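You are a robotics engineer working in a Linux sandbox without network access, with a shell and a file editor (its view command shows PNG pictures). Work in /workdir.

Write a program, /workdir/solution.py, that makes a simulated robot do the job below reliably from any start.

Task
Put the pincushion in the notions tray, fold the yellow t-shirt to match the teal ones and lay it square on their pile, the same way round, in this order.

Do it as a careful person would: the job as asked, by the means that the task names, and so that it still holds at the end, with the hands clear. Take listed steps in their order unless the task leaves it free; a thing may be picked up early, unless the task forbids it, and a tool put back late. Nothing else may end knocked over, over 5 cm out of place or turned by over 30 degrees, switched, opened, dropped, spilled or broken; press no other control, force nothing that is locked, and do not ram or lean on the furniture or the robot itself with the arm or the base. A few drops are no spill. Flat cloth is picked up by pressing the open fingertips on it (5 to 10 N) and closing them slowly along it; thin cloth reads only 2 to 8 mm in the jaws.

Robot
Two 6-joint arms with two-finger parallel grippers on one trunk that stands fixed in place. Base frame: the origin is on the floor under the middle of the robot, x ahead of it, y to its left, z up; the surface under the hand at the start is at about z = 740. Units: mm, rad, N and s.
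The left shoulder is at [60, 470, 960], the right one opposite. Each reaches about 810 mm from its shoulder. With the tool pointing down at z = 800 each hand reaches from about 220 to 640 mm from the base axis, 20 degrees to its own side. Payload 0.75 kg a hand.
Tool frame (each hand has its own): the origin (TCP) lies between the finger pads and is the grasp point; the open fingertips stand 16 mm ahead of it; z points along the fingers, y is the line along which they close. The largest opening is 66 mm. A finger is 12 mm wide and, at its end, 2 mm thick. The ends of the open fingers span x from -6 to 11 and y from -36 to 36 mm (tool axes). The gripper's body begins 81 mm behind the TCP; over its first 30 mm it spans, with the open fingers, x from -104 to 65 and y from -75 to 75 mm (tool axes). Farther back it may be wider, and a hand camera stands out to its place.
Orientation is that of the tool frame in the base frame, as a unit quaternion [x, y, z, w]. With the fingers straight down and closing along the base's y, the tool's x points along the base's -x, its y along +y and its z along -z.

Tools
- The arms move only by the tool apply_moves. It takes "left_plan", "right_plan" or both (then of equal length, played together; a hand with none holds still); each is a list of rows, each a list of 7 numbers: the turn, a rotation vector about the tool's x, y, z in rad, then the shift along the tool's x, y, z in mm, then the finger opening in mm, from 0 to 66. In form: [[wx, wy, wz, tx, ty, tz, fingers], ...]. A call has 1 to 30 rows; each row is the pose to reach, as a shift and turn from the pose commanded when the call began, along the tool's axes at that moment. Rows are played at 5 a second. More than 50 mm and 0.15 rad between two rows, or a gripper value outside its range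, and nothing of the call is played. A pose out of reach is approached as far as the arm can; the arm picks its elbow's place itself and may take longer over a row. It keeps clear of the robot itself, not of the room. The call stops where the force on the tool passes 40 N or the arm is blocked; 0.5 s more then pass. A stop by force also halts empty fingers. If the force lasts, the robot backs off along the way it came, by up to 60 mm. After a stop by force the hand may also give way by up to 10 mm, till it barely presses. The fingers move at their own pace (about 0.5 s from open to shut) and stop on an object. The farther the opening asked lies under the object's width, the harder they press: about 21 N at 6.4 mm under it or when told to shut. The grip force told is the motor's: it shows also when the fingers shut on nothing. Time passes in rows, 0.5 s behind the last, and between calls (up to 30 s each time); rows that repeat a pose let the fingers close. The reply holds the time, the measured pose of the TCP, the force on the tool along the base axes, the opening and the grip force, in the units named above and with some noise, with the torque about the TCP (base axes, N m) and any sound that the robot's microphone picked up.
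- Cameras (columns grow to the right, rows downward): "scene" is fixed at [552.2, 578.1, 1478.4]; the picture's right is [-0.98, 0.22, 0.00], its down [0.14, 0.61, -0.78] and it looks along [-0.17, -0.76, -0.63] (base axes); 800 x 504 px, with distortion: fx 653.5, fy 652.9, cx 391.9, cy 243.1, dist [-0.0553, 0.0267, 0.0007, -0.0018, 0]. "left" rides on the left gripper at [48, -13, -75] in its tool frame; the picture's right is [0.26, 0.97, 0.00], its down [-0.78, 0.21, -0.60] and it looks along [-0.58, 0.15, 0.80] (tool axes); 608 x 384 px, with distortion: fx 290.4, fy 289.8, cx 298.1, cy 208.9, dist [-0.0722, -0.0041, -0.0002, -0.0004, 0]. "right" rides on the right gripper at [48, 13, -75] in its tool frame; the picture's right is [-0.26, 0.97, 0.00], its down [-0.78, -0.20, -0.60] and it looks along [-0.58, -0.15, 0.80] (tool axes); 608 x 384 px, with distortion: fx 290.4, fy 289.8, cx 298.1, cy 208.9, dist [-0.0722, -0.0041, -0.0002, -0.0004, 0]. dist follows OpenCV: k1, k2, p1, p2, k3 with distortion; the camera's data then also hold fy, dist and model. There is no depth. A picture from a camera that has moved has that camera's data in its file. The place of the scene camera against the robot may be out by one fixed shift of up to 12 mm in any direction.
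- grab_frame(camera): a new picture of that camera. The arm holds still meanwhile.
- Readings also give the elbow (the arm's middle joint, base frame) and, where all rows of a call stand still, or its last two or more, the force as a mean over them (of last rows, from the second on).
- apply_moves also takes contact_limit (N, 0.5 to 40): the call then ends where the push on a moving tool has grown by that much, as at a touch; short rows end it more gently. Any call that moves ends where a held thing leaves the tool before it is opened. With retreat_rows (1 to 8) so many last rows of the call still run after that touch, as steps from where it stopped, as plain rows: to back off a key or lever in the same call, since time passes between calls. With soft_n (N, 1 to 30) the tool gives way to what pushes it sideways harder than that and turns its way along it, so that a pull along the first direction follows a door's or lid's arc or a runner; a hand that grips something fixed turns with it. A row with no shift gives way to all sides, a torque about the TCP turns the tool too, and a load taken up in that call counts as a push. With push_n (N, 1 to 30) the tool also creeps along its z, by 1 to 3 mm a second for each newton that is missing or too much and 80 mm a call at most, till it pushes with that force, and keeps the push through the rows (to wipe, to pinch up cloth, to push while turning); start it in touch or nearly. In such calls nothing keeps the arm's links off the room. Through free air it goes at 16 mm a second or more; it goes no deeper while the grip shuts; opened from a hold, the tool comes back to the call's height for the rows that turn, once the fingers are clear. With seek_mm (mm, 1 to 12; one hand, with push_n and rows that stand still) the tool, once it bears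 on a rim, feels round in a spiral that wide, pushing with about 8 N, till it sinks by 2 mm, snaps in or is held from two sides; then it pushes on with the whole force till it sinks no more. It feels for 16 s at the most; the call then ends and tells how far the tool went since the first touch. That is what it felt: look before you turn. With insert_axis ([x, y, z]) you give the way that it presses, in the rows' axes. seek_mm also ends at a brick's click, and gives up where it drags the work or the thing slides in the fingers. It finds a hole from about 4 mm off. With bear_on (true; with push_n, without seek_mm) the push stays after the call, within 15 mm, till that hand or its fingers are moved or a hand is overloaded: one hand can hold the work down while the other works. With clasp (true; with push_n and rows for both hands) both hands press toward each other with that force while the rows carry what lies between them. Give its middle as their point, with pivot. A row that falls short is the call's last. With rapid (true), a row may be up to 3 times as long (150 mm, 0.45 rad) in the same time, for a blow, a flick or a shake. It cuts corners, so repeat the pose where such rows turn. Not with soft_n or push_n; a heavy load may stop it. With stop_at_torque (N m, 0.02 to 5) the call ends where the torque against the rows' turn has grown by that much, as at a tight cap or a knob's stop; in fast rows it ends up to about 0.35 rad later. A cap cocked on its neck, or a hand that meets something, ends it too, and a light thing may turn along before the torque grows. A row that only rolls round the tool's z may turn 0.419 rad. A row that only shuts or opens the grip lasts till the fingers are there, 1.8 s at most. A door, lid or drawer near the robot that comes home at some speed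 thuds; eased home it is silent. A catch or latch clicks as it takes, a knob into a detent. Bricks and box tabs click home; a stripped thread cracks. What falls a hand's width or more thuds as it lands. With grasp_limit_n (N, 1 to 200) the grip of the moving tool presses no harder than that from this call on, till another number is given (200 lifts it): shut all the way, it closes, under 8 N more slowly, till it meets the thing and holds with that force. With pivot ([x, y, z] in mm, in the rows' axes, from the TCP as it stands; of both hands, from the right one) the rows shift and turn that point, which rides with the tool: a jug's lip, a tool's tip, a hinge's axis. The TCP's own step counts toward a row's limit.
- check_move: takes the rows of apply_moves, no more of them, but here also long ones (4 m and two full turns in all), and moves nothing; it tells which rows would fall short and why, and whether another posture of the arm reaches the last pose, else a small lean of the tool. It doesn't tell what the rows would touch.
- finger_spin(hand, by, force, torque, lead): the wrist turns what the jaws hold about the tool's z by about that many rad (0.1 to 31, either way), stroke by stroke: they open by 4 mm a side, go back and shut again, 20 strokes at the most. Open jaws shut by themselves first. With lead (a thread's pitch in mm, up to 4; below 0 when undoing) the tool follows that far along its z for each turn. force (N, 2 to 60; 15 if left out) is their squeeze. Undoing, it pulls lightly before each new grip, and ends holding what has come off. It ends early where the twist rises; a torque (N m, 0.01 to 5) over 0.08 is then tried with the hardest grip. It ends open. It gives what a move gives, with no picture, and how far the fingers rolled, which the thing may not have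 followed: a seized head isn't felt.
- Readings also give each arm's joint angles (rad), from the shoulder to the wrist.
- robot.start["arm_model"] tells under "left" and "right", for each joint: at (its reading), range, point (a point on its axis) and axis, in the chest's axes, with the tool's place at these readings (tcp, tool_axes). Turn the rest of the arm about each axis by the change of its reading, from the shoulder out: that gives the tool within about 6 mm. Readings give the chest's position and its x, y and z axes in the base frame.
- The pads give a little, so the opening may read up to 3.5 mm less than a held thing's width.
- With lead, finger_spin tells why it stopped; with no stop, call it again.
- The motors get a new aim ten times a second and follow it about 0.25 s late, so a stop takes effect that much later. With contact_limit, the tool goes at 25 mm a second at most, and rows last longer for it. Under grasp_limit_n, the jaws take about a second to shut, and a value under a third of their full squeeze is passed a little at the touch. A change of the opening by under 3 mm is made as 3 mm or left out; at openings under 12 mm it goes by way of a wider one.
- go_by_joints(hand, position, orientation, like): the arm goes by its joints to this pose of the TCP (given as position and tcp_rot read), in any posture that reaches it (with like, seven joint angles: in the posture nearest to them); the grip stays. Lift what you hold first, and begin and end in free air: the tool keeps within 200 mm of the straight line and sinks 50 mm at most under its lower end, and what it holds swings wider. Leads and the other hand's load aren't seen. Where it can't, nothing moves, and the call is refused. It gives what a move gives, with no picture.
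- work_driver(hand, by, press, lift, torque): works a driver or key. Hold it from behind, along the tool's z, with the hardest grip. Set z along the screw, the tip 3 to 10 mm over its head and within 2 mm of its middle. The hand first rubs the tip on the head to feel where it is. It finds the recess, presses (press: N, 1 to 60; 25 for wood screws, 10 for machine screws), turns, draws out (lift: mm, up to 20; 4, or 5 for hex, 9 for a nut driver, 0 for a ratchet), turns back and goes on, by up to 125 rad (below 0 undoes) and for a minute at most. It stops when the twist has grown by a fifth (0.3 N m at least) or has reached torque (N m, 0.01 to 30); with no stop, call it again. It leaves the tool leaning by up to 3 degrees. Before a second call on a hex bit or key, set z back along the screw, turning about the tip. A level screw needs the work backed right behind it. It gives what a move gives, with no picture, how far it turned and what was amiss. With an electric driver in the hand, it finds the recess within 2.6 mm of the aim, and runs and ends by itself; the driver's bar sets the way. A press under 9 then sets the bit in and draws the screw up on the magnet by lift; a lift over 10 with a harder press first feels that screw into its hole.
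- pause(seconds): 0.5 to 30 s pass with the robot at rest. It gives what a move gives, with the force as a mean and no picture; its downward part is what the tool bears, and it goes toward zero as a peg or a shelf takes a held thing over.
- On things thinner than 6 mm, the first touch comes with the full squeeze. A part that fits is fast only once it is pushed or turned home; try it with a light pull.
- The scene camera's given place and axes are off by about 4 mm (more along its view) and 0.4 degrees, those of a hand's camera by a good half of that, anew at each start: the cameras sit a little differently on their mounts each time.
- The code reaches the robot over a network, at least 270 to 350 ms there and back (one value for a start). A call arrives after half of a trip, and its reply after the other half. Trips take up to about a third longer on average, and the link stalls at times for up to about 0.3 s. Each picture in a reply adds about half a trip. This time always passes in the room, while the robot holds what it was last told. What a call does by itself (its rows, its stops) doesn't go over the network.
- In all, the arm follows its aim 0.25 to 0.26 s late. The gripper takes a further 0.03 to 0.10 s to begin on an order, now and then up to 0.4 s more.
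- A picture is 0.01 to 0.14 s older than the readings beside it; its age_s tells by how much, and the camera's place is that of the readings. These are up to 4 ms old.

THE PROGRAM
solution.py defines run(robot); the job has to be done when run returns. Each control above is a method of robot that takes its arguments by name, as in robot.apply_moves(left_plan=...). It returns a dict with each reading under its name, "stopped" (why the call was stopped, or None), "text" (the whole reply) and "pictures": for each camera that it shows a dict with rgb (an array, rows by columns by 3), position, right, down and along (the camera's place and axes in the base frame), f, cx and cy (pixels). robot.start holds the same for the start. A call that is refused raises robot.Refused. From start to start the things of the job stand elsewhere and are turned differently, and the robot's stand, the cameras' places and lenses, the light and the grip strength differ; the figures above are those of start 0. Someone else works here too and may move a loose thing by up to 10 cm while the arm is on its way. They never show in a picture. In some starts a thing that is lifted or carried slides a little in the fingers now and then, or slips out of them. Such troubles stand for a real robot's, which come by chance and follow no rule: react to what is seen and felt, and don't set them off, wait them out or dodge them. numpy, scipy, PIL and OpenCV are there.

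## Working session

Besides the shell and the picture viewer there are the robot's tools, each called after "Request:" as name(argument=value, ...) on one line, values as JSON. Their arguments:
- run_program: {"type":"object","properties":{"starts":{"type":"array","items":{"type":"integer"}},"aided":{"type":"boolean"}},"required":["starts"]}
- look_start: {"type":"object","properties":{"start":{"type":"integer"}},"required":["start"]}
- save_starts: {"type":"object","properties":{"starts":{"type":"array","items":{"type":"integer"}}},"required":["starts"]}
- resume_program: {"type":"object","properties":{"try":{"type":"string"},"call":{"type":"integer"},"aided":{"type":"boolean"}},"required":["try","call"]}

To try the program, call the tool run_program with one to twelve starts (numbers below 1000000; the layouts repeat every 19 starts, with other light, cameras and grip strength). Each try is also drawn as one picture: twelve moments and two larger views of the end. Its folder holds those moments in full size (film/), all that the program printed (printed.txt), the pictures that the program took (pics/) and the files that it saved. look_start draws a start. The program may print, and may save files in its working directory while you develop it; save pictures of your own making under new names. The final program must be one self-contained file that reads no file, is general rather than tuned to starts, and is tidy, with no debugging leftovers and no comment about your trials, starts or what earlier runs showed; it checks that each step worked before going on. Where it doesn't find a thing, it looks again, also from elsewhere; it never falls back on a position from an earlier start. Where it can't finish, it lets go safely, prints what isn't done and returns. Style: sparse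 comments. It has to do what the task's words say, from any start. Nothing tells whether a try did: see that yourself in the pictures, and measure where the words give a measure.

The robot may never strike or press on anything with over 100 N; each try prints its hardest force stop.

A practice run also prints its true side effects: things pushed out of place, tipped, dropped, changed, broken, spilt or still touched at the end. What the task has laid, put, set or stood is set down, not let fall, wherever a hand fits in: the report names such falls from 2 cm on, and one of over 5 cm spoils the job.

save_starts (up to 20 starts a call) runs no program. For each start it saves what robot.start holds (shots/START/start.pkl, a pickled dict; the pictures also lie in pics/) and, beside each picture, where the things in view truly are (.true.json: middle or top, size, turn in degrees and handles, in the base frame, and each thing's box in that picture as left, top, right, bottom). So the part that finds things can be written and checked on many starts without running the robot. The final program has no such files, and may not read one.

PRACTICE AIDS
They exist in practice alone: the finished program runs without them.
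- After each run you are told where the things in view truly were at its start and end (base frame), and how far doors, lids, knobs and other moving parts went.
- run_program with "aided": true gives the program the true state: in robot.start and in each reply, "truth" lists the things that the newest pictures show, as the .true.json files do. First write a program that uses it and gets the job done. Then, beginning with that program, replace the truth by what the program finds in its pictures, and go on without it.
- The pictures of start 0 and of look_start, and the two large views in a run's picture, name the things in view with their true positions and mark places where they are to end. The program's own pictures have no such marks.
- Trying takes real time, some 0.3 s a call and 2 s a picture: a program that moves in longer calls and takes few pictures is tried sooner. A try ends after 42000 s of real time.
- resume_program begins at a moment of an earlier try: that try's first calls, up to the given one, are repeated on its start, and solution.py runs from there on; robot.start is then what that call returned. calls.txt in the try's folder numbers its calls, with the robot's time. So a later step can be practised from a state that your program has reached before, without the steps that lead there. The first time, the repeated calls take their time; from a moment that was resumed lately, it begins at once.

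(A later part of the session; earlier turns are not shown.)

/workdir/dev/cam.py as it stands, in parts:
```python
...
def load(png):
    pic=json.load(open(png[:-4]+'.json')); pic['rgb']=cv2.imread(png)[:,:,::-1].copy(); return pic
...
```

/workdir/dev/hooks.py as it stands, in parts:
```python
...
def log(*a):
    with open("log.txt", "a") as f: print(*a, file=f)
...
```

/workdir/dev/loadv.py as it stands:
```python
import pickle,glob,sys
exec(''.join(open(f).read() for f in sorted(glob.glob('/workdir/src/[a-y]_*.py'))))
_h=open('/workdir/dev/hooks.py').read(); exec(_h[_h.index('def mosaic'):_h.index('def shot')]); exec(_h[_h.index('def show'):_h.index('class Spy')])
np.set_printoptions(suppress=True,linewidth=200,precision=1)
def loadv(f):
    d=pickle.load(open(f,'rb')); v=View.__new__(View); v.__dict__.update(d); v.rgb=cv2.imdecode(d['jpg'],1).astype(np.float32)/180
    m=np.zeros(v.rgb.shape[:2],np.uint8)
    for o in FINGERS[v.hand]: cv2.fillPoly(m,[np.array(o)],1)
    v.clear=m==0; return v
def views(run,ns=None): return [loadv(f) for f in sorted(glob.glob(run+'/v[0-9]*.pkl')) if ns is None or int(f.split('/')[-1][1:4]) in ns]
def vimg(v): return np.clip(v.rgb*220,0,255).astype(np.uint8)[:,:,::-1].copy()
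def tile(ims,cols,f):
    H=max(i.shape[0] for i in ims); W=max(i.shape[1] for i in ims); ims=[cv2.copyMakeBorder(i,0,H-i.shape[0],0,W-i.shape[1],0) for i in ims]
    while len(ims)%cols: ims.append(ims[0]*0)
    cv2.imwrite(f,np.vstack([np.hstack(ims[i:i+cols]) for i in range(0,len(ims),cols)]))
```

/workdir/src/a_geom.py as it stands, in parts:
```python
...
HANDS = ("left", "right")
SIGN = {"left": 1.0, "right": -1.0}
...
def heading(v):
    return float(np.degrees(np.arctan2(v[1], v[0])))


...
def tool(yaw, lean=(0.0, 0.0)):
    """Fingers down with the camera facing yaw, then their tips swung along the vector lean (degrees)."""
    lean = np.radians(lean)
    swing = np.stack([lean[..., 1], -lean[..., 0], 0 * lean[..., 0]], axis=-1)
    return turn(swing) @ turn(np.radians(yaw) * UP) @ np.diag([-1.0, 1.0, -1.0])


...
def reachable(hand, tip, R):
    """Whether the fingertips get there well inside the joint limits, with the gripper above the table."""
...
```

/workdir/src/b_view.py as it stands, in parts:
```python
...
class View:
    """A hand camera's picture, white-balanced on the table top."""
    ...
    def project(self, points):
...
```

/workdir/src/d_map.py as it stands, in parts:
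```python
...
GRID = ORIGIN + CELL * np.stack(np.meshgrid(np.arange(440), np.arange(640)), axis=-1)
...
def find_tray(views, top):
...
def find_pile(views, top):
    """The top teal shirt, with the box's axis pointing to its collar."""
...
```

View /workdir/tmp/m2.png

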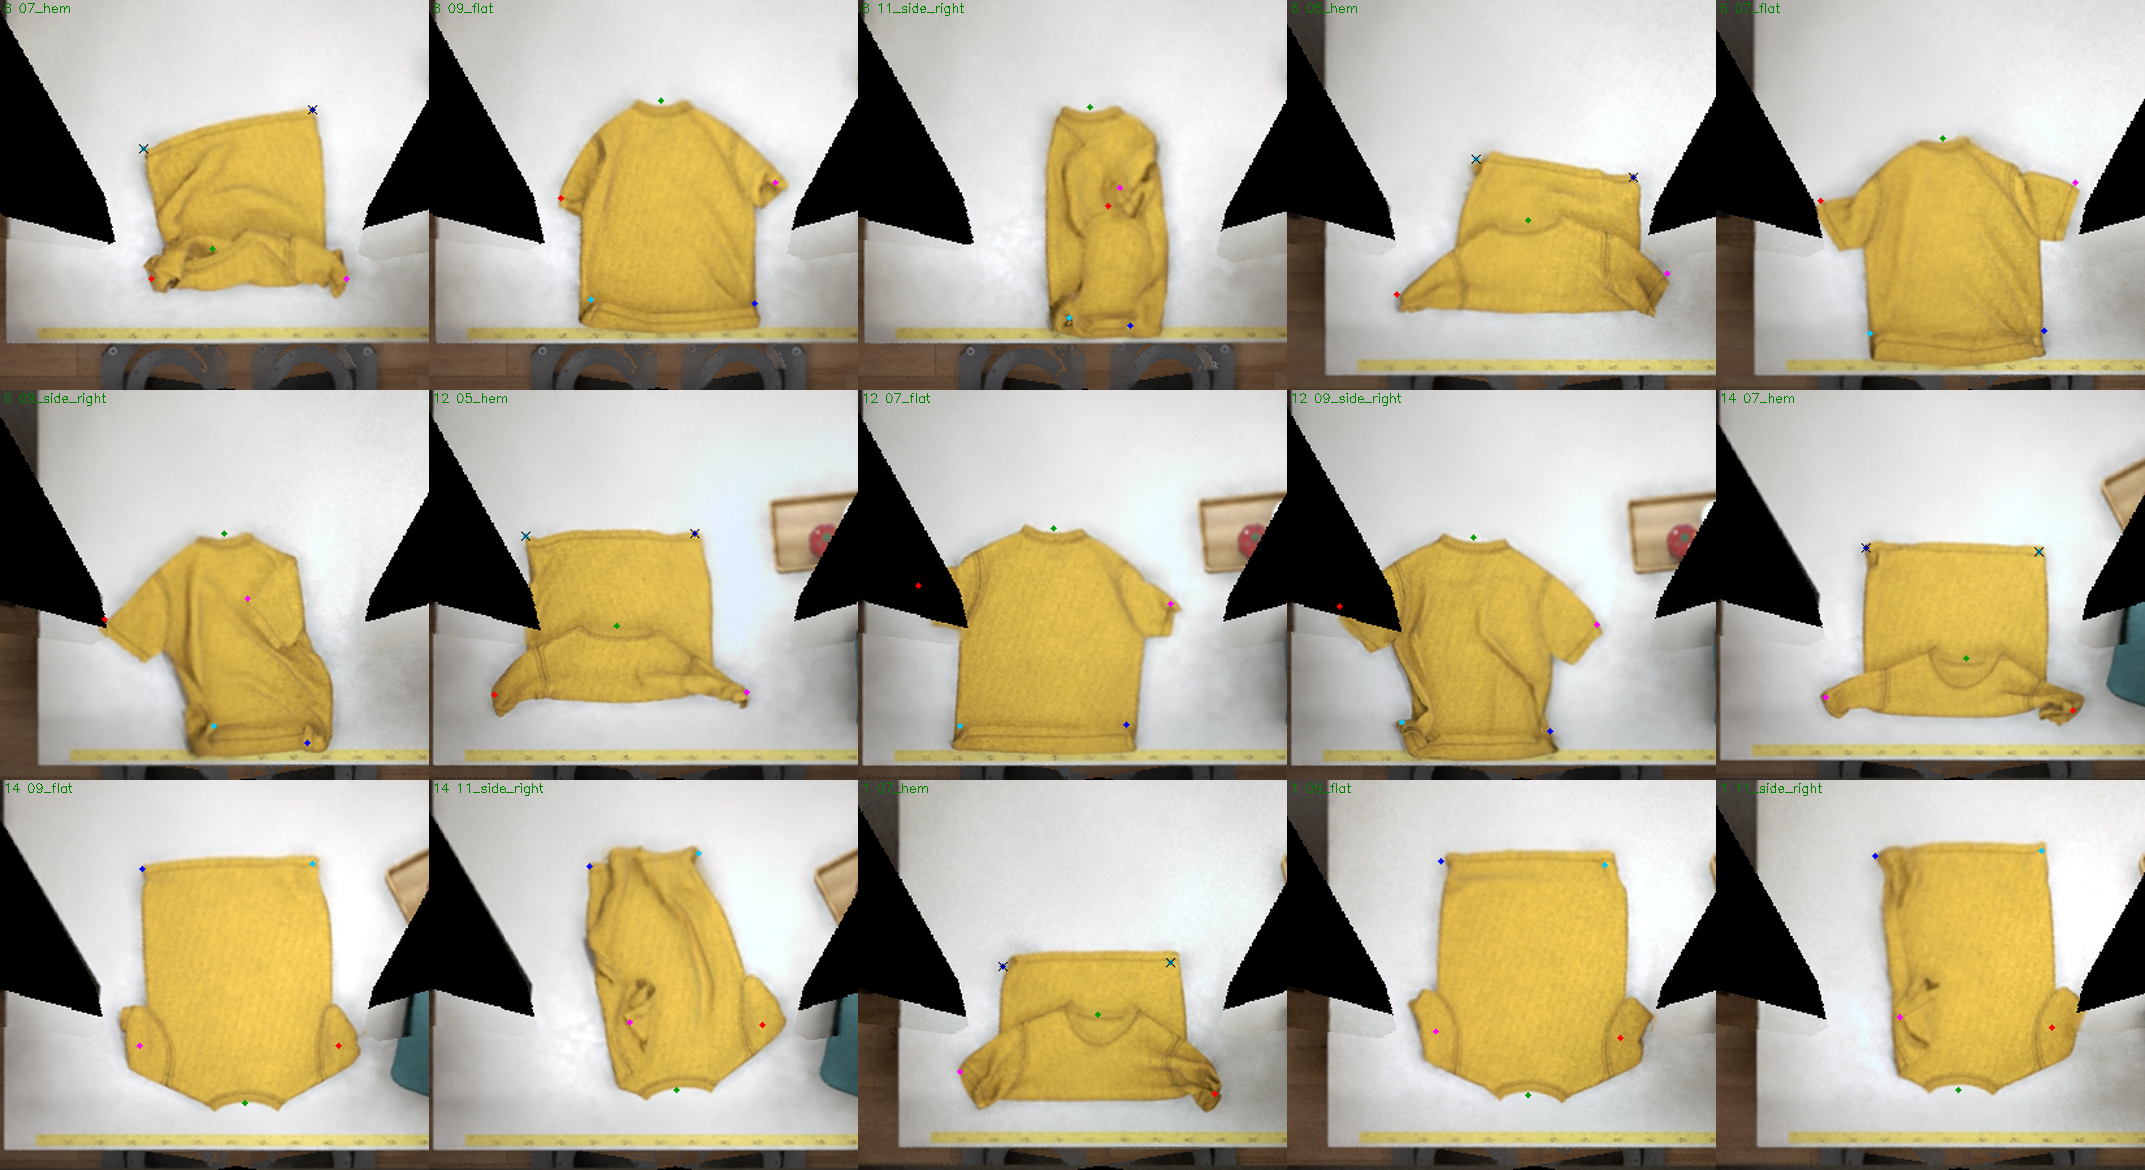

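```bash
cd /workdir && cat > dev/design2.py <<'E'
exec(open('dev/loadv.py').read()); import copy
st=pickle.load(open('shots/4/start.pkl','rb')); base={}
for h in HANDS:
    p=np.array(st[h+'_position']); R=Rotation.from_quat(st[h+'_tcp_rot']).as_matrix(); v=View(h,st['pictures'][h],p,R)
    v.clear=cv2.erode(v.clear.astype(np.uint8),np.ones((15,15)))>0; base[h]=(v,R.T@(v.place-p),R.T@v.axes)
def fake(h,p,R):
    v0,c,A=base[h]; v=copy.copy(v0); v.place=p+R@c; v.axes=R@A; return v
rng=np.random.default_rng(0)
X,Y=np.meshgrid(np.arange(170,740,15.),np.arange(-300,360,15.)); P=np.stack([X,Y,X*0+740],-1).reshape(-1,3)
wt=np.where((abs(P[:,1]-25)<280)&(P[:,0]<690),1,.3)
def cost(h,q):
    R=tool(q[3],q[4:6]); p=q[:3]
    if not all(reachable(h,p+d,R) for d in (0,[0,0,10])): return None
    if p[1]*SIGN[h]<115 or p[0]<230 or (h=='left' and p[1]>260) or p[0]>420: return None
    v=fake(h,p-16*R[:,2],R); u=v.project(P); ok=(u[:,0]>8)&(u[:,0]<600)&(u[:,1]>8)&(u[:,1]<376); ok[ok]=v.clear[u[ok,1].astype(int),u[ok,0].astype(int)]
    d=P-v.place; tan=np.hypot(d[:,0],d[:,1])/-d[:,2]
    return np.where(ok,tan*.15+(-d[:,2])/290*.05,2.5)
for trial in range(8):
    Q={h:np.array([330,200*SIGN[h],1120,-40*SIGN[h]+rng.uniform(-60,60),0,0.]) for h in HANDS}
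    C={h:cost(h,Q[h]) for h in HANDS}
    if any(c is None for c in C.values()): continue
    f=lambda C:((np.minimum(*C.values())+.02*np.maximum(*C.values()))*wt).sum()/wt.sum(); s=f(C)
    for it in range(3000):
        h=HANDS[it%2]; q=Q[h]+rng.normal(size=6)*[30,30,30,15,6,6]*rng.choice([.2,1]); c=cost(h,q)
        if c is None: continue
        n=f({**C,h:c})
        if n<s: s=n; Q[h]=q; C[h]=c
    print(round(s,3),'cover %.4f'%(((np.minimum(*C.values())<2.4)*wt).sum()/wt.sum()),Q['left'].round(),Q['right'].round())
E
python3 dev/design2.py; python3 - <<'E'
exec(open('/workdir/dev/loadv.py').read())
import re
for s in (8,6,9,12,14,1,0):
    run=f'/workdir/runs/006_start{s}'; n=int(re.search(r'SHOT 1 heap c\d+ v(\d+)',open(run+'/log.txt').read())[1]); V=views(run,[n-3,n-2]); T=V[-1].truth; tr=views(run,[n-4])
    top=(GRID[...,0]>150); off=find_tray(tr,top&(GRID[...,0]>400)&(GRID[...,1]>-600))[0].centre-T['notions tray']['top'][:2]
    out=[]
    for H in (40,30,22):
        PILE_HEIGHT=H; b=find_pile(V,top)[0]; out+=[b.centre-off-T['teal_top']['centre'][:2],round(heading(b.axis)-T['teal_top']['yaw']-90,1),round(b.length),round(b.width)]
    print(s,*out)
E
```

```text
0.184 cover 1.0000 [ 307.  153. 1149.   -3.  -14.  -10.] [ 362. -183. 1187.  -27.  -17.   32.]
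0.179 cover 1.0000 [ 337.  158. 1108.  -10.  -20.   -9.] [ 345. -191. 1162.   99.   12.  -10.]
0.178 cover 1.0000 [ 352.  182. 1106.  -11.  -21.  -10.] [ 333. -184. 1174.  103.   15.  -10.]
0.19 cover 0.9998 [ 348.  117. 1160.  -18.  -20.  -27.] [ 386. -117. 1119.   19.  -26.   30.]
0.178 cover 1.0000 [ 409.  137. 1217.   66.   -2.  -45.] [ 351. -148. 1115.   11.  -20.   13.]
0.186 cover 0.9993 [ 308.  217. 1131. -120.    1.   11.] [ 397. -202. 1150.  103.   13.   -9.]
0.182 cover 1.0000 [ 329.  178. 1137.   -3.  -18.  -11.] [ 345. -142. 1150.  -19.  -19.   21.]
0.179 cover 1.0000 [ 386.  234. 1144. -101.    6.   11.] [ 318. -153. 1158.   10.  -15.   14.]
8 [-4.  -2.1] -0.8 188 166 [-1.1 -1.1] -0.7 194 175 [ 0.8 -1. ] -0.6 198 179
6 [-6.8 -2. ] -0.3 193 170 [-4.5 -1.7] 0.3 198 177 [-2.5 -1. ] 0.0 202 183
9 [-4.6 -3.9] 0.4 190 166 [-2.  -3.4] 0.6 196 173 [ 0.2 -2.3] 0.0 199 179
12 [-7.8 -2.7] -0.9 187 163 [-4.3 -2.1] -0.3 191 172 [-2.2 -2. ] -0.3 195 177
14 [-8.4 -1.8] -0.1 189 169 [-5.4 -1.9] 1.0 194 176 [-3.8 -2.4] 1.1 198 180
1 [-6.1  1.8] -0.3 192 168 [-3.4  2.3] 0.1 197 176 [-1.4  3.2] -0.3 201 181
0 [-4.8 -2.4] 0.3 188 165 [-2.  -1.8] 0.0 194 173 [-0.4 -1.3] 0.4 198 178
```

```bash
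cd /workdir; ls; ls src dev; wc -l src/*.py dev/*.py; cat dev/build.sh
```

```text
dev
pics
runs
shots
solution.py
src
start0
tmp
dev:
build.sh
calib1.py
calib2.py
cam.py
crop.py
design.py
design2.py
e1.py
e2.py
e3.py
fake.py
hooks.py
layouts.py
lib0.py
loadv.py
mont.py
sheet.py
t1.py
tcal.py
tcol.py
tmap.py
x1.py

src:
a_geom.py
b_view.py
c_rig.py
d_map.py
f_job.py
  115 src/a_geom.py
  167 src/b_view.py
  120 src/c_rig.py
  159 src/d_map.py
  199 src/f_job.py
   39 dev/calib1.py
   86 dev/calib2.py
   24 dev/cam.py
   17 dev/crop.py
   60 dev/design.py
   28 dev/design2.py
   20 dev/e1.py
   32 dev/e2.py
   46 dev/e3.py
   53 dev/fake.py
   64 dev/hooks.py
   20 dev/layouts.py
  129 dev/lib0.py
   15 dev/loadv.py
   10 dev/mont.py
   15 dev/sheet.py
   19 dev/t1.py
   28 dev/tcal.py
   20 dev/tcol.py
   16 dev/tmap.py
   90 dev/x1.py
 1591 total
#!/bin/sh
cd /workdir; cat src/[a-y]_*.py dev/hooks.py "$@" > solution.py; python3 -c "import ast;ast.parse(open('solution.py').read())"; wc -l solution.py
```

```bash
cd /workdir; cat src/a_geom.py src/b_view.py
```

```text
"""Pincushion into the tray, then spread, fold and stack the yellow t-shirt."""
import cv2
import numpy as np
from scipy import ndimage
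from scipy.spatial.transform import Rotation

HANDS = ("left", "right")
SIGN = {"left": 1.0, "right": -1.0}
SHOULDER = {hand: np.array([60.0, 470.0 * SIGN[hand], 960.0]) for hand in HANDS}
UPPER_ARM, FOREARM, WRIST = 305.85, 300.0, 199.75
FINGERTIP = 16.0
GRIPPER_CORNERS = np.array([(x, y, -81 - FINGERTIP) for x, y in ((65, 25), (65, -25), (15, 75), (15, -75),
                                                                 (-104, 45), (-104, -45))])
OPEN = 66.0
TABLE = 740.0
UP = np.array([0.0, 0.0, 1.0])


class Failed(Exception):
    pass


# ---------------------------------------------------------------- geometry

def norm(v):
    return np.linalg.norm(v, axis=-1)


def unit(v):
    return v / np.maximum(norm(v), 1e-9)[..., None]


def dot(a, b):
    return (a * b).sum(axis=-1)


def turn(rotvec):
    return Rotation.from_rotvec(rotvec).as_matrix()


def rotvec(R):
    return Rotation.from_matrix(R).as_rotvec()


def heading(v):
    return float(np.degrees(np.arctan2(v[1], v[0])))


def toward(degrees):
    return np.array([np.cos(np.radians(degrees)), np.sin(np.radians(degrees))])


def wrap(degrees, period=360.0):
    return (degrees + period / 2) % period - period / 2


def left_of(v):
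    return np.array([-v[1], v[0]])


def at(xy, height=0.0):
    return np.array([xy[0], xy[1], TABLE + height])


def tool(yaw, lean=(0.0, 0.0)):
    """Fingers down with the camera facing yaw, then their tips swung along the vector lean (degrees)."""
    lean = np.radians(lean)
    swing = np.stack([lean[..., 1], -lean[..., 0], 0 * lean[..., 0]], axis=-1)
    return turn(swing) @ turn(np.radians(yaw) * UP) @ np.diag([-1.0, 1.0, -1.0])


def outward(hand, point):
    return unit(np.asarray(point)[:2] - SHOULDER[hand][:2])


def joint_lines(hand, p, R):
    """Directions of the six joint axes at a tool pose, and a point on each."""
    wrist = p - WRIST * R[..., 2]
    shoulder = SHOULDER[hand] + 0 * wrist
    span = norm(wrist - shoulder)[..., None]
    ahead = unit(wrist - shoulder)
    side = unit(np.cross(UP, ahead))
    cos_bend = np.clip((span ** 2 + UPPER_ARM ** 2 - FOREARM ** 2) / (2 * span * UPPER_ARM), -1, 1)
    elbow = shoulder + UPPER_ARM * (cos_bend * ahead + np.sqrt(1 - cos_bend ** 2) * np.cross(ahead, side))
    forearm = unit(wrist - elbow)
    axes = [UP + 0 * side, side, side, forearm, unit(np.cross(forearm, R[..., 2])), R[..., 2]]
    return np.array(axes), np.array([shoulder, shoulder, elbow, wrist, wrist, wrist])


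def joint_shift(lines, offsets):
    """The rigid motion (Q, t) of the tool when the joints turn by the offsets."""
    Q, t = np.eye(3), np.zeros(3)
    for step, point in zip(turn(lines[0] * offsets[:, None]), lines[1]):
        Q, t = Q @ step, t + Q @ (point - step @ point)
    return Q, t


def reachable(hand, tip, R):
    """Whether the fingertips get there well inside the joint limits, with the gripper above the table."""
    axes, points = joint_lines(hand, tip - FINGERTIP * R[..., 2], R)
    span = norm(points[3] - points[0])
    pitch = np.arccos(np.clip(dot(axes[3], axes[5]), -1, 1))
    lowest = tip[2] + (R[..., 2, :] @ GRIPPER_CORNERS.T).min(axis=-1)
    return ((span > 170) & (span < 590) & (pitch > 0.25) & (pitch < 2.08) & (lowest > TABLE + 4)
            & (dot(axes[4], axes[1]) > 0.1) & (dot(axes[4], R[..., 1]) > -0.9))


def least_lean(hand, tip, yaw, lean, direction):
    """The lean, changed as little as possible along direction so that the arm reaches; else None."""
    extra = np.array(sorted(range(-30, 95), key=abs), float)
    leans = lean + extra[:, None] * direction
    good = reachable(hand, tip, tool(yaw, leans))
    return leans[np.argmax(good)] if good.any() else None


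# ---------------------------------------------------------------- pictures

# Where the open fingers stand in a hand camera's picture, with a margin.
FINGERS = {
    "left": [[(0, 132), (130, 114), (219, 110), (220, 156), (104, 384), (0, 384)],
             [(386, 158), (402, 156), (608, 256), (608, 384), (410, 384), (381, 196)]],
    "right": [[(608, 122), (470, 106), (382, 103), (381, 150), (503, 384), (608, 384)],
              [(215, 152), (199, 150), (0, 256), (0, 384), (190, 384), (220, 190)]],
}


class View:
    """A hand camera's picture, white-balanced on the table top."""

    def __init__(self, hand, picture, p, R):
        self.hand, self.R = hand, R
        self.lines = joint_lines(hand, p, R)
        self.read_place = np.array(picture["position"], float)
        self.read_axes = np.array([picture[k] for k in ("right", "down", "along")], float).T
        self.place, self.axes = self.read_place, self.read_axes
        self.K = np.array([[picture["f"], 0, picture["cx"]],
                           [0, picture.get("fy", picture["f"]), picture["cy"]], [0, 0, 1]])
        self.dist = np.array(picture.get("dist", np.zeros(5)), float)
        rgb = np.asarray(picture["rgb"], np.float32)
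        fingers = np.zeros(rgb.shape[:2], np.uint8)
        for outline in FINGERS[hand]:
            cv2.fillPoly(fingers, [np.array(outline)], 1)
        self.clear = fingers == 0
        pixels = cv2.blur(rgb, (5, 5))[self.clear][::7]
        least = pixels.min(axis=1)
        white = pixels[least >= 0.85 * np.percentile(least, 97)]
        self.rgb = rgb / np.maximum(np.median(white, axis=0), 1)

    def correct(self, error):
        """Place the camera by an arm's errors: six joint offsets, the mount's turn and shift."""
        Q, t = joint_shift(self.lines, error[:6])
        self.axes = Q @ turn(self.R @ error[6:9]) @ self.read_axes
        self.place = Q @ (self.read_place + self.R @ error[9:12]) + t
        return self

    def project(self, points):
        q = (np.asarray(points, float) - self.place) @ self.axes
        x, y = (q[..., i] / np.maximum(q[..., 2], 1e-6) for i in (0, 1))
        k1, k2, p1, p2, _ = self.dist
        r2 = np.minimum(x * x + y * y, 2.5)
        gain = 1 + k1 * r2 + k2 * r2 * r2
        u = x * gain + 2 * p1 * x * y + p2 * (r2 + 2 * x * x)
        v = y * gain + 2 * p2 * x * y + p1 * (r2 + 2 * y * y)
        uv = np.stack([u, v], axis=-1) * np.diag(self.K)[:2] + self.K[:2, 2]
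        return np.where(r2[..., None] < 2.5, uv, -100.0)

    def rays(self, pixels):
        pixels = np.array(pixels, float).reshape(-1, 1, 2)
        xy = cv2.undistortPointsIter(pixels, self.K, self.dist, None, None, (3, 30, 1e-8))[:, 0]
        return np.column_stack([xy, np.ones(len(xy))])

    def ground(self, rays, height=0.0):
        rays = rays @ self.axes.T
        reach = (self.place[2] - TABLE - height) / np.maximum(-rays[..., 2:], 1e-3)
        return self.place[:2] + rays[..., :2] * reach

    def table_borders(self):
        """Straight borders of the white top, as pairs of rays with the top on their left."""
        rgb = cv2.undistort(self.rgb, self.K, self.dist)
        clear = cv2.undistort(self.clear.astype(np.float32), self.K, self.dist) > 0.99
        soft = cv2.blur(rgb, (3, 3))
        white = (soft.min(axis=2) > 0.78 * soft.max(axis=2)) & (soft.min(axis=2) > 0.35) & clear
        blue = np.clip(200 * rgb[..., 2], 0, 255).astype(np.uint8)
        found = cv2.createLineSegmentDetector().detect(blue)[0]
        borders = []
        for a, b in ([] if found is None else found.reshape(-1, 2, 2).astype(float)):
            if norm(b - a) < 35:
                continue
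            along, normal = np.linspace(a, b, 12), left_of(unit(b - a))

            def beside(image, offset):
                return ndimage.map_coordinates(image, (along + offset * normal).T[::-1], order=0).mean()

            if beside(blue, 3) > beside(blue, -3):
                a, b, normal = b, a, -normal
            if min(beside(white, -4), beside(white, -10)) > 0.7 and beside(clear, 3) > 0.7:
                borders.append((np.array([a, b]) - self.K[:2, 2]) / np.diag(self.K)[:2])
        return np.concatenate([np.reshape(borders, (-1, 2, 2)), np.ones((len(borders), 2, 1))], axis=2)


# ---------------------------------------------------------------- calibration

ERROR_SPREAD = np.r_[np.radians([2, 0.7, 0.7, 4, 3, 3]), np.radians([0.25] * 3), [1.5] * 3]
SIDE_AXIS = np.array([0, 0, 1, 1])
SIDE_SIGN = np.array([-1.0, 1.0, -1.0, 1.0])


def calibrate(views):
    """Fit both arms' errors so that all views show the same rectangular table top.

    Returns the errors, the top's sides (near, far, right, left) and the pixels of border that agree."""
    borders = [view.table_borders() for view in views]
    lengths = [norm(b[:, 1] - b[:, 0]) * view.K[0, 0] for view, b in zip(views, borders)]

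    def place(x):
        errors = dict(zip(HANDS, x[:24].reshape(2, 12) * ERROR_SPREAD))
        for view in views:
            view.correct(errors[view.hand])
        return errors

    def classify():
        kinds, offsets = [], []
        for view, b in zip(views, borders):
            ends = view.ground(b)
            run = ends[:, 1] - ends[:, 0]
            bearing = np.degrees(np.arctan2(-run[:, 0], run[:, 1]))
            off = np.abs(wrap(bearing[:, None] - np.array([180, 0, -90, 90])))
            kind = off.argmin(axis=1)
            offsets.append(ends.mean(axis=1)[np.arange(len(b)), SIDE_AXIS[kind]])
            kinds.append(np.where(off.min(axis=1) < 16, kind, -1))
        return kinds, offsets

    def misses(x, kinds, directions_only):
        place(x)
        out = []
        for view, b, kind in zip(views, borders, kinds):
            rays = b @ view.axes.T / norm(b)[..., None]
            axis, row = SIDE_AXIS[kind], np.arange(len(b))
            if directions_only:
                miss = np.cross(rays[:, 0], rays[:, 1])[row, 1 - axis][:, None] * [0.5, -0.5]
            else:
                normal = np.zeros((len(b), 3))
                normal[row, axis] = view.place[2] - TABLE
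                normal[:, 2] = x[24 + kind] - view.place[axis]
                miss = np.einsum("nkj,nj->nk", rays, normal / norm(normal)[:, None])
            out.append(np.where(kind[:, None] >= 0, miss * view.K[0, 0], 100.0))
        return np.concatenate(out)

    def refine(x, kinds, directions_only, tolerance):
        for _ in range(3):
            miss = misses(x, kinds, directions_only)
            trust = 1 / (1 + (miss ** 2).mean(axis=1) / tolerance ** 2)
            weight = trust * np.sqrt(np.concatenate(lengths) / 100) / max(tolerance, 0.6)

            def cost(y):
                return np.r_[(misses(y, kinds, directions_only) * weight[:, None]).ravel(), y[:24]]

            now = cost(x)
            J = np.array([cost(x + step) - now for step in 1e-3 * np.eye(28)]).T / 1e-3
            x = x - np.linalg.solve(J.T @ J + 1e-6 * np.eye(28), J.T @ now)
        return x

    x = np.zeros(28)
    place(x)
    for tolerance in (6, 3, 1.5):
        x = refine(x, classify()[0], True, tolerance)
    kinds, offsets = classify()
    kind, offset, length = map(np.concatenate, (kinds, offsets, lengths))
    for side in range(4):
        out, weight = SIDE_SIGN[side] * offset[kind == side], length[kind == side]
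        if not len(out):
            return None
        support = (np.abs(out[:, None] - out) < 30) @ weight
        outermost = out[support > 0.3 * support.max()].max()
        x[24 + side] = SIDE_SIGN[side] * out[np.argmax(support * (out > outermost - 80))]
    for tolerance in (12, 6, 3, 1.5, 0.8):
        x = refine(x, classify()[0], False, tolerance)
    good = np.abs(misses(x, classify()[0], False)).max(axis=1) < 1.5
    owner = np.concatenate([[view.hand] * len(b) for view, b in zip(views, borders)])
    return place(x), x[24:], min(length[good & (owner == hand)].sum() for hand in HANDS)
```

```bash
cd /workdir; cat src/c_rig.py src/d_map.py
```

```text
# ---------------------------------------------------------------- arms

def way(tip=None, yaw=None, lean=None, opening=None):
    """A waypoint of the fingertips; what is left out stays, but a new place is taken upright."""
    if lean is None and tip is not None:
        lean = (0.0, 0.0)
    parts = zip((tip, yaw, lean, opening), (3, 1, 2, 1))
    return np.concatenate([np.full(n, np.nan if part is None else part, float) for part, n in parts])


class Rig:
    """Moves the fingertips in true coordinates. An aim is tip (3), yaw, lean (2) and opening."""

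    def __init__(self, robot):
        self.robot, self.last = robot, robot.start
        self.error = {hand: np.zeros(12) for hand in HANDS}
        self.sent, self.aim = {}, {}
        for hand in HANDS:
            self.adopt(hand, self.reading(hand), self.opening(hand))

    def reading(self, hand):
        return (np.array(self.last[hand + "_position"], float),
                Rotation.from_quat(self.last[hand + "_tcp_rot"]).as_matrix())

    def shifted(self, hand, p, R, sign):
        Q, t = joint_shift(joint_lines(hand, p, R), sign * self.error[hand][:6])
        return Q @ p + t, Q @ R

    def tip(self, hand):
        p, R = self.shifted(hand, *self.reading(hand), 1)
        return p + FINGERTIP * R[:, 2]

    def opening(self, hand):
        return self.last[hand + "_opening"]

    def adopt(self, hand, pose, opening):
        """Take a pose, in the robot's own terms, as the commanded one."""
        self.sent[hand] = pose
        p, R = self.shifted(hand, *pose, 1)
        lean = np.degrees(np.arccos(np.clip(-R[2, 2], -1, 1))) * unit(R[:2, 2])
        upright = tool(0.0, lean) @ np.diag([-1.0, 1.0, -1.0])
        self.aim[hand] = way(p + FINGERTIP * R[:, 2], heading(-upright.T @ R[:, 0]), lean, min(opening, OPEN))

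    def set_errors(self, errors):
        self.error = errors
        for hand in HANDS:
            self.adopt(hand, self.sent[hand], self.aim[hand][6])

    def command(self, hand, aim):
        R = tool(aim[3], aim[4:6])
        return self.shifted(hand, aim[:3] - FINGERTIP * R[:, 2], R, -1)

    def within_reach(self, hand, aim):
        """The aim, leaned as far as needed and, at the very limit, drawn a little toward the shoulder."""
        out = outward(hand, aim)
        for short in range(0, 90, 5):
            tip = aim[:3] - short * np.append(out, 0)
            lean = least_lean(hand, tip, aim[3], aim[4:6], out)
            if lean is not None:
                return np.r_[tip, aim[3], lean, aim[6]]
        raise Failed(f"the {hand} hand can't reach {aim[:3].round()}")

    def rows_between(self, a, b, step):
        need = 1.0
        for hand in a:
            (p, R), (q, S) = self.command(hand, a[hand]), self.command(hand, b[hand])
            need = max(need, norm(q - p) / step, norm(rotvec(R.T @ S)) / 0.135)
        return int(np.ceil(need - 1e-6))

    def plan(self, ways, step):
        def blend(a, b, n):
            return [{hand: a[hand] + (b[hand] - a[hand]) * k / n for hand in a} for k in range(1, n + 1)]

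        rows = [{hand: self.aim[hand] for hand in ways}]
        for k in range(max(map(len, ways.values()))):
            start = rows[-1]
            wanted = {hand: w[k] if k < len(w) else way() for hand, w in ways.items()}
            goal = {hand: self.within_reach(hand, np.where(np.isnan(w), start[hand], w))
                    for hand, w in wanted.items()}
            for row in blend(start, goal, self.rows_between(start, goal, step)):
                row = {hand: self.within_reach(hand, aim) for hand, aim in row.items()}
                rows += blend(rows[-1], row, self.rows_between(rows[-1], row, 48))
        return rows[1:]

    def move(self, ways, step=45.0, **options):
        """Take each hand through its waypoints, both in step. Returns why it stopped, or None."""
        rows = self.plan(ways, step)
        for first in range(0, len(rows), 30):
            chunk, plans = rows[first:first + 30], {}
            for hand in ways:
                p, R = self.sent[hand]
                poses = [self.command(hand, row[hand]) for row in chunk]
                plans[hand + "_plan"] = [
                    np.r_[rotvec(R.T @ S), R.T @ (q - p), np.clip(row[hand][6], 0, OPEN)].tolist()
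                    for (q, S), row in zip(poses, chunk)]
            before = {hand: self.aim[hand][6] for hand in ways}
            self.last = self.robot.apply_moves(**plans, **options)
            for hand in ways:
                self.aim[hand] = chunk[-1][hand]
                self.sent[hand] = self.command(hand, self.aim[hand])
                if self.last["stopped"]:
                    kept = before[hand] == self.aim[hand][6]
                    self.adopt(hand, self.reading(hand), before[hand] if kept else self.opening(hand))
            if self.last["stopped"]:
                return self.last["stopped"]
        return None

    def settle_on(self, hand, waypoint):
        """Go to a pose by the joints, which also tells exactly what pose is commanded."""
        aim = self.within_reach(hand, np.where(np.isnan(waypoint), self.aim[hand], waypoint))
        p, R = self.command(hand, aim)
        self.last = self.robot.go_by_joints(hand=hand, position=p.tolist(), like=list(self.last[hand + "_joint angles"]),
                                            orientation=Rotation.from_matrix(R).as_quat().tolist())
        self.aim[hand], self.sent[hand] = aim, (p, R)

    def view(self, hand):
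        picture = self.robot.grab_frame(camera=hand)["pictures"][hand]
        return View(hand, picture, *self.reading(hand)).correct(self.error[hand])


# ---------------------------------------------------------------- maps of the table

CELL = 2.0
ORIGIN = np.array([100.0, -820.0])
GRID = ORIGIN + CELL * np.stack(np.meshgrid(np.arange(440), np.arange(640)), axis=-1)


def is_yellow(r, g, b):
    return (b < 0.66 * g) & (g > 0.55 * r) & (g < 1.05 * r) & (r > 0.15)


def is_red(r, g, b):
    return (g < 0.58 * r) & (b > 0.6 * g) & (r > 0.15)


def is_teal(r, g, b):
    return (g > 1.22 * r) & (b > 1.22 * r) & (g > 0.12)


def is_wood(r, g, b):
    return (b > 0.56 * g) & (b < 0.83 * g) & (g > 0.66 * r) & (g < 0.95 * r) & (r > 0.3)


def top_down(view, height, grid=GRID):
    """The view as a map at that height over the table, and where it shows anything."""
    points = np.concatenate([grid, np.full(grid.shape[:2] + (1,), TABLE + height)], axis=-1)
    u, v = np.moveaxis(view.project(points).astype(np.float32), -1, 0)
    seen = cv2.remap(view.clear.astype(np.float32), u, v, cv2.INTER_LINEAR) > 0.99
    return cv2.remap(view.rgb, u, v, cv2.INTER_LINEAR), seen


def footprint(views, colour, height):
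    """Where every view that sees a place shows the colour, and where any view sees."""
    agreed, known = np.ones(GRID.shape[:2], bool), np.zeros(GRID.shape[:2], bool)
    for view in views:
        rgb, seen = top_down(view, height)
        match = colour(*np.moveaxis(cv2.GaussianBlur(rgb, (0, 0), 0.6), -1, 0))
        seen &= match | ~grow(rgb.max(axis=2) < 0.28, 4)
        agreed &= match | ~seen
        known |= seen
    return agreed & known, known


def grow(mask, mm):
    size = 2 * int(round(abs(mm) / CELL)) + 1
    operation = cv2.dilate if mm > 0 else cv2.erode
    return operation(mask.astype(np.uint8), cv2.getStructuringElement(cv2.MORPH_ELLIPSE, (size, size))) > 0


def blobs(mask):
    """The mask's separate parts without their holes, largest first."""
    labels, count = ndimage.label(ndimage.binary_fill_holes(mask))
    sizes = np.bincount(labels.ravel())[1:]
    return [labels == k + 1 for k in np.argsort(-sizes)[:min(count, 6)]]


def area(mask):
    return mask.sum() * CELL ** 2


def depth_in(mask):
    return cv2.distanceTransform(mask.astype(np.uint8), cv2.DIST_L2, 5) * CELL


def lookup(image, points):
    index = (np.asarray(points, float) - ORIGIN) / CELL
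    flat = ndimage.map_coordinates(image.astype(np.float32), index.reshape(-1, 2).T[::-1], order=1)
    return flat.reshape(index.shape[:-1])


def outline(mask):
    contours, _ = cv2.findContours(mask.astype(np.uint8), cv2.RETR_EXTERNAL, cv2.CHAIN_APPROX_NONE)
    return ORIGIN + CELL * max(contours, key=cv2.contourArea)[:, 0]


def filled(polygon):
    mask = np.zeros(GRID.shape[:2], np.uint8)
    return cv2.fillPoly(mask, [np.round((polygon - ORIGIN) / CELL).astype(np.int32)], 1) > 0


def in_full_view(mask, known):
    rim = grow(mask, 10) & ~grow(mask, 6)
    return known[rim].mean() > 0.9


class Box:
    """A rectangle on the table; its axis runs along its length."""

    def __init__(self, centre, axis, length, width):
        self.centre, self.axis, self.length, self.width = np.array(centre, float), axis, length, width

    @classmethod
    def around(cls, mask, near=None):
        centre, (a, b), angle = cv2.minAreaRect(GRID[mask].astype(np.float32))
        axis = toward(angle)
        if (b > a) if near is None else (abs(axis @ near) < 0.707):
            axis, a, b = left_of(axis), b, a
        return cls(centre, axis if near is None or axis @ near > 0 else -axis, a, b)

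    def point(self, along, across=0.0):
        return self.centre + along * self.axis + across * left_of(self.axis)

    def local(self, points):
        return (points - self.centre) @ np.array([self.axis, left_of(self.axis)]).T

    def mask(self, margin=0.0):
        return (np.abs(self.local(GRID)) < np.array([self.length, self.width]) / 2 + margin).all(axis=-1)


CUSHION_SIZE, CUSHION_HEIGHT = 53.0, 33.0
TRAY_FLOOR, TRAY_RIM = 5.0, 22.0
PILE_HEIGHT = 40.0


def find_cushion(views, top, floor=0.0):
    red, known = footprint(views, is_red, floor + CUSHION_HEIGHT / 2)
    for part in blobs(grow(grow(red & top, 4), -4)):
        hull = filled(cv2.convexHull(GRID[part].astype(np.float32))[:, 0])
        box = Box.around(hull)
        if 0.65 * CUSHION_SIZE < box.width and box.length < 1.45 * CUSHION_SIZE and area(part) > 0.7 * area(hull):
            return GRID[hull].mean(axis=0), in_full_view(hull, known)
    return None, False


def find_tray(views, top):
    wood, known = footprint(views, is_wood, TRAY_RIM - 4)
    for part in blobs(grow(grow(grow(grow(wood & top, -2), 2), 6), -6)):
        box = Box.around(part)
        if 120 < box.length < 210 and 70 < box.width < 145:
            return box, in_full_view(box.mask(), known)
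    return None, False


def free_spot(views, tray):
    """The place in the tray farthest from its rim and from what lies in it."""
    wood, known = footprint(views, is_wood, TRAY_RIM - 4)
    room = depth_in(tray.mask(-4) & (grow(grow(wood, 6), -6) | ~known))
    return GRID[room > room.max() - 3].mean(axis=0)


def find_pile(views, top):
    """The top teal shirt, with the box's axis pointing to its collar."""
    teal, known = footprint(views, is_teal, PILE_HEIGHT - 4)
    parts = blobs(grow(grow(teal & top, -4), 4))
    if not parts or area(parts[0]) < 15000:
        return None, False
    seams = np.zeros(teal.shape, np.float32)
    for view in views:
        rgb, seen = top_down(view, PILE_HEIGHT)
        shade = np.log(rgb[..., 1] + 0.05)
        inside = grow(seen & is_teal(*np.moveaxis(rgb, -1, 0)), -6)
        ridge = cv2.GaussianBlur(shade, (0, 0), 3.0) - cv2.GaussianBlur(shade, (0, 0), 0.9)
        seams = np.maximum(seams, np.where(inside, ridge, 0))
    box = Box.around(parts[0])
    ends = [box.axis, -box.axis, left_of(box.axis), -left_of(box.axis)]
    collar = max(ends, key=lambda end: (seams[Box(box.centre + 58 * end, end, 50, 80).mask()] ** 2).mean())
    return Box.around(parts[0], near=collar), in_full_view(parts[0], known)
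```

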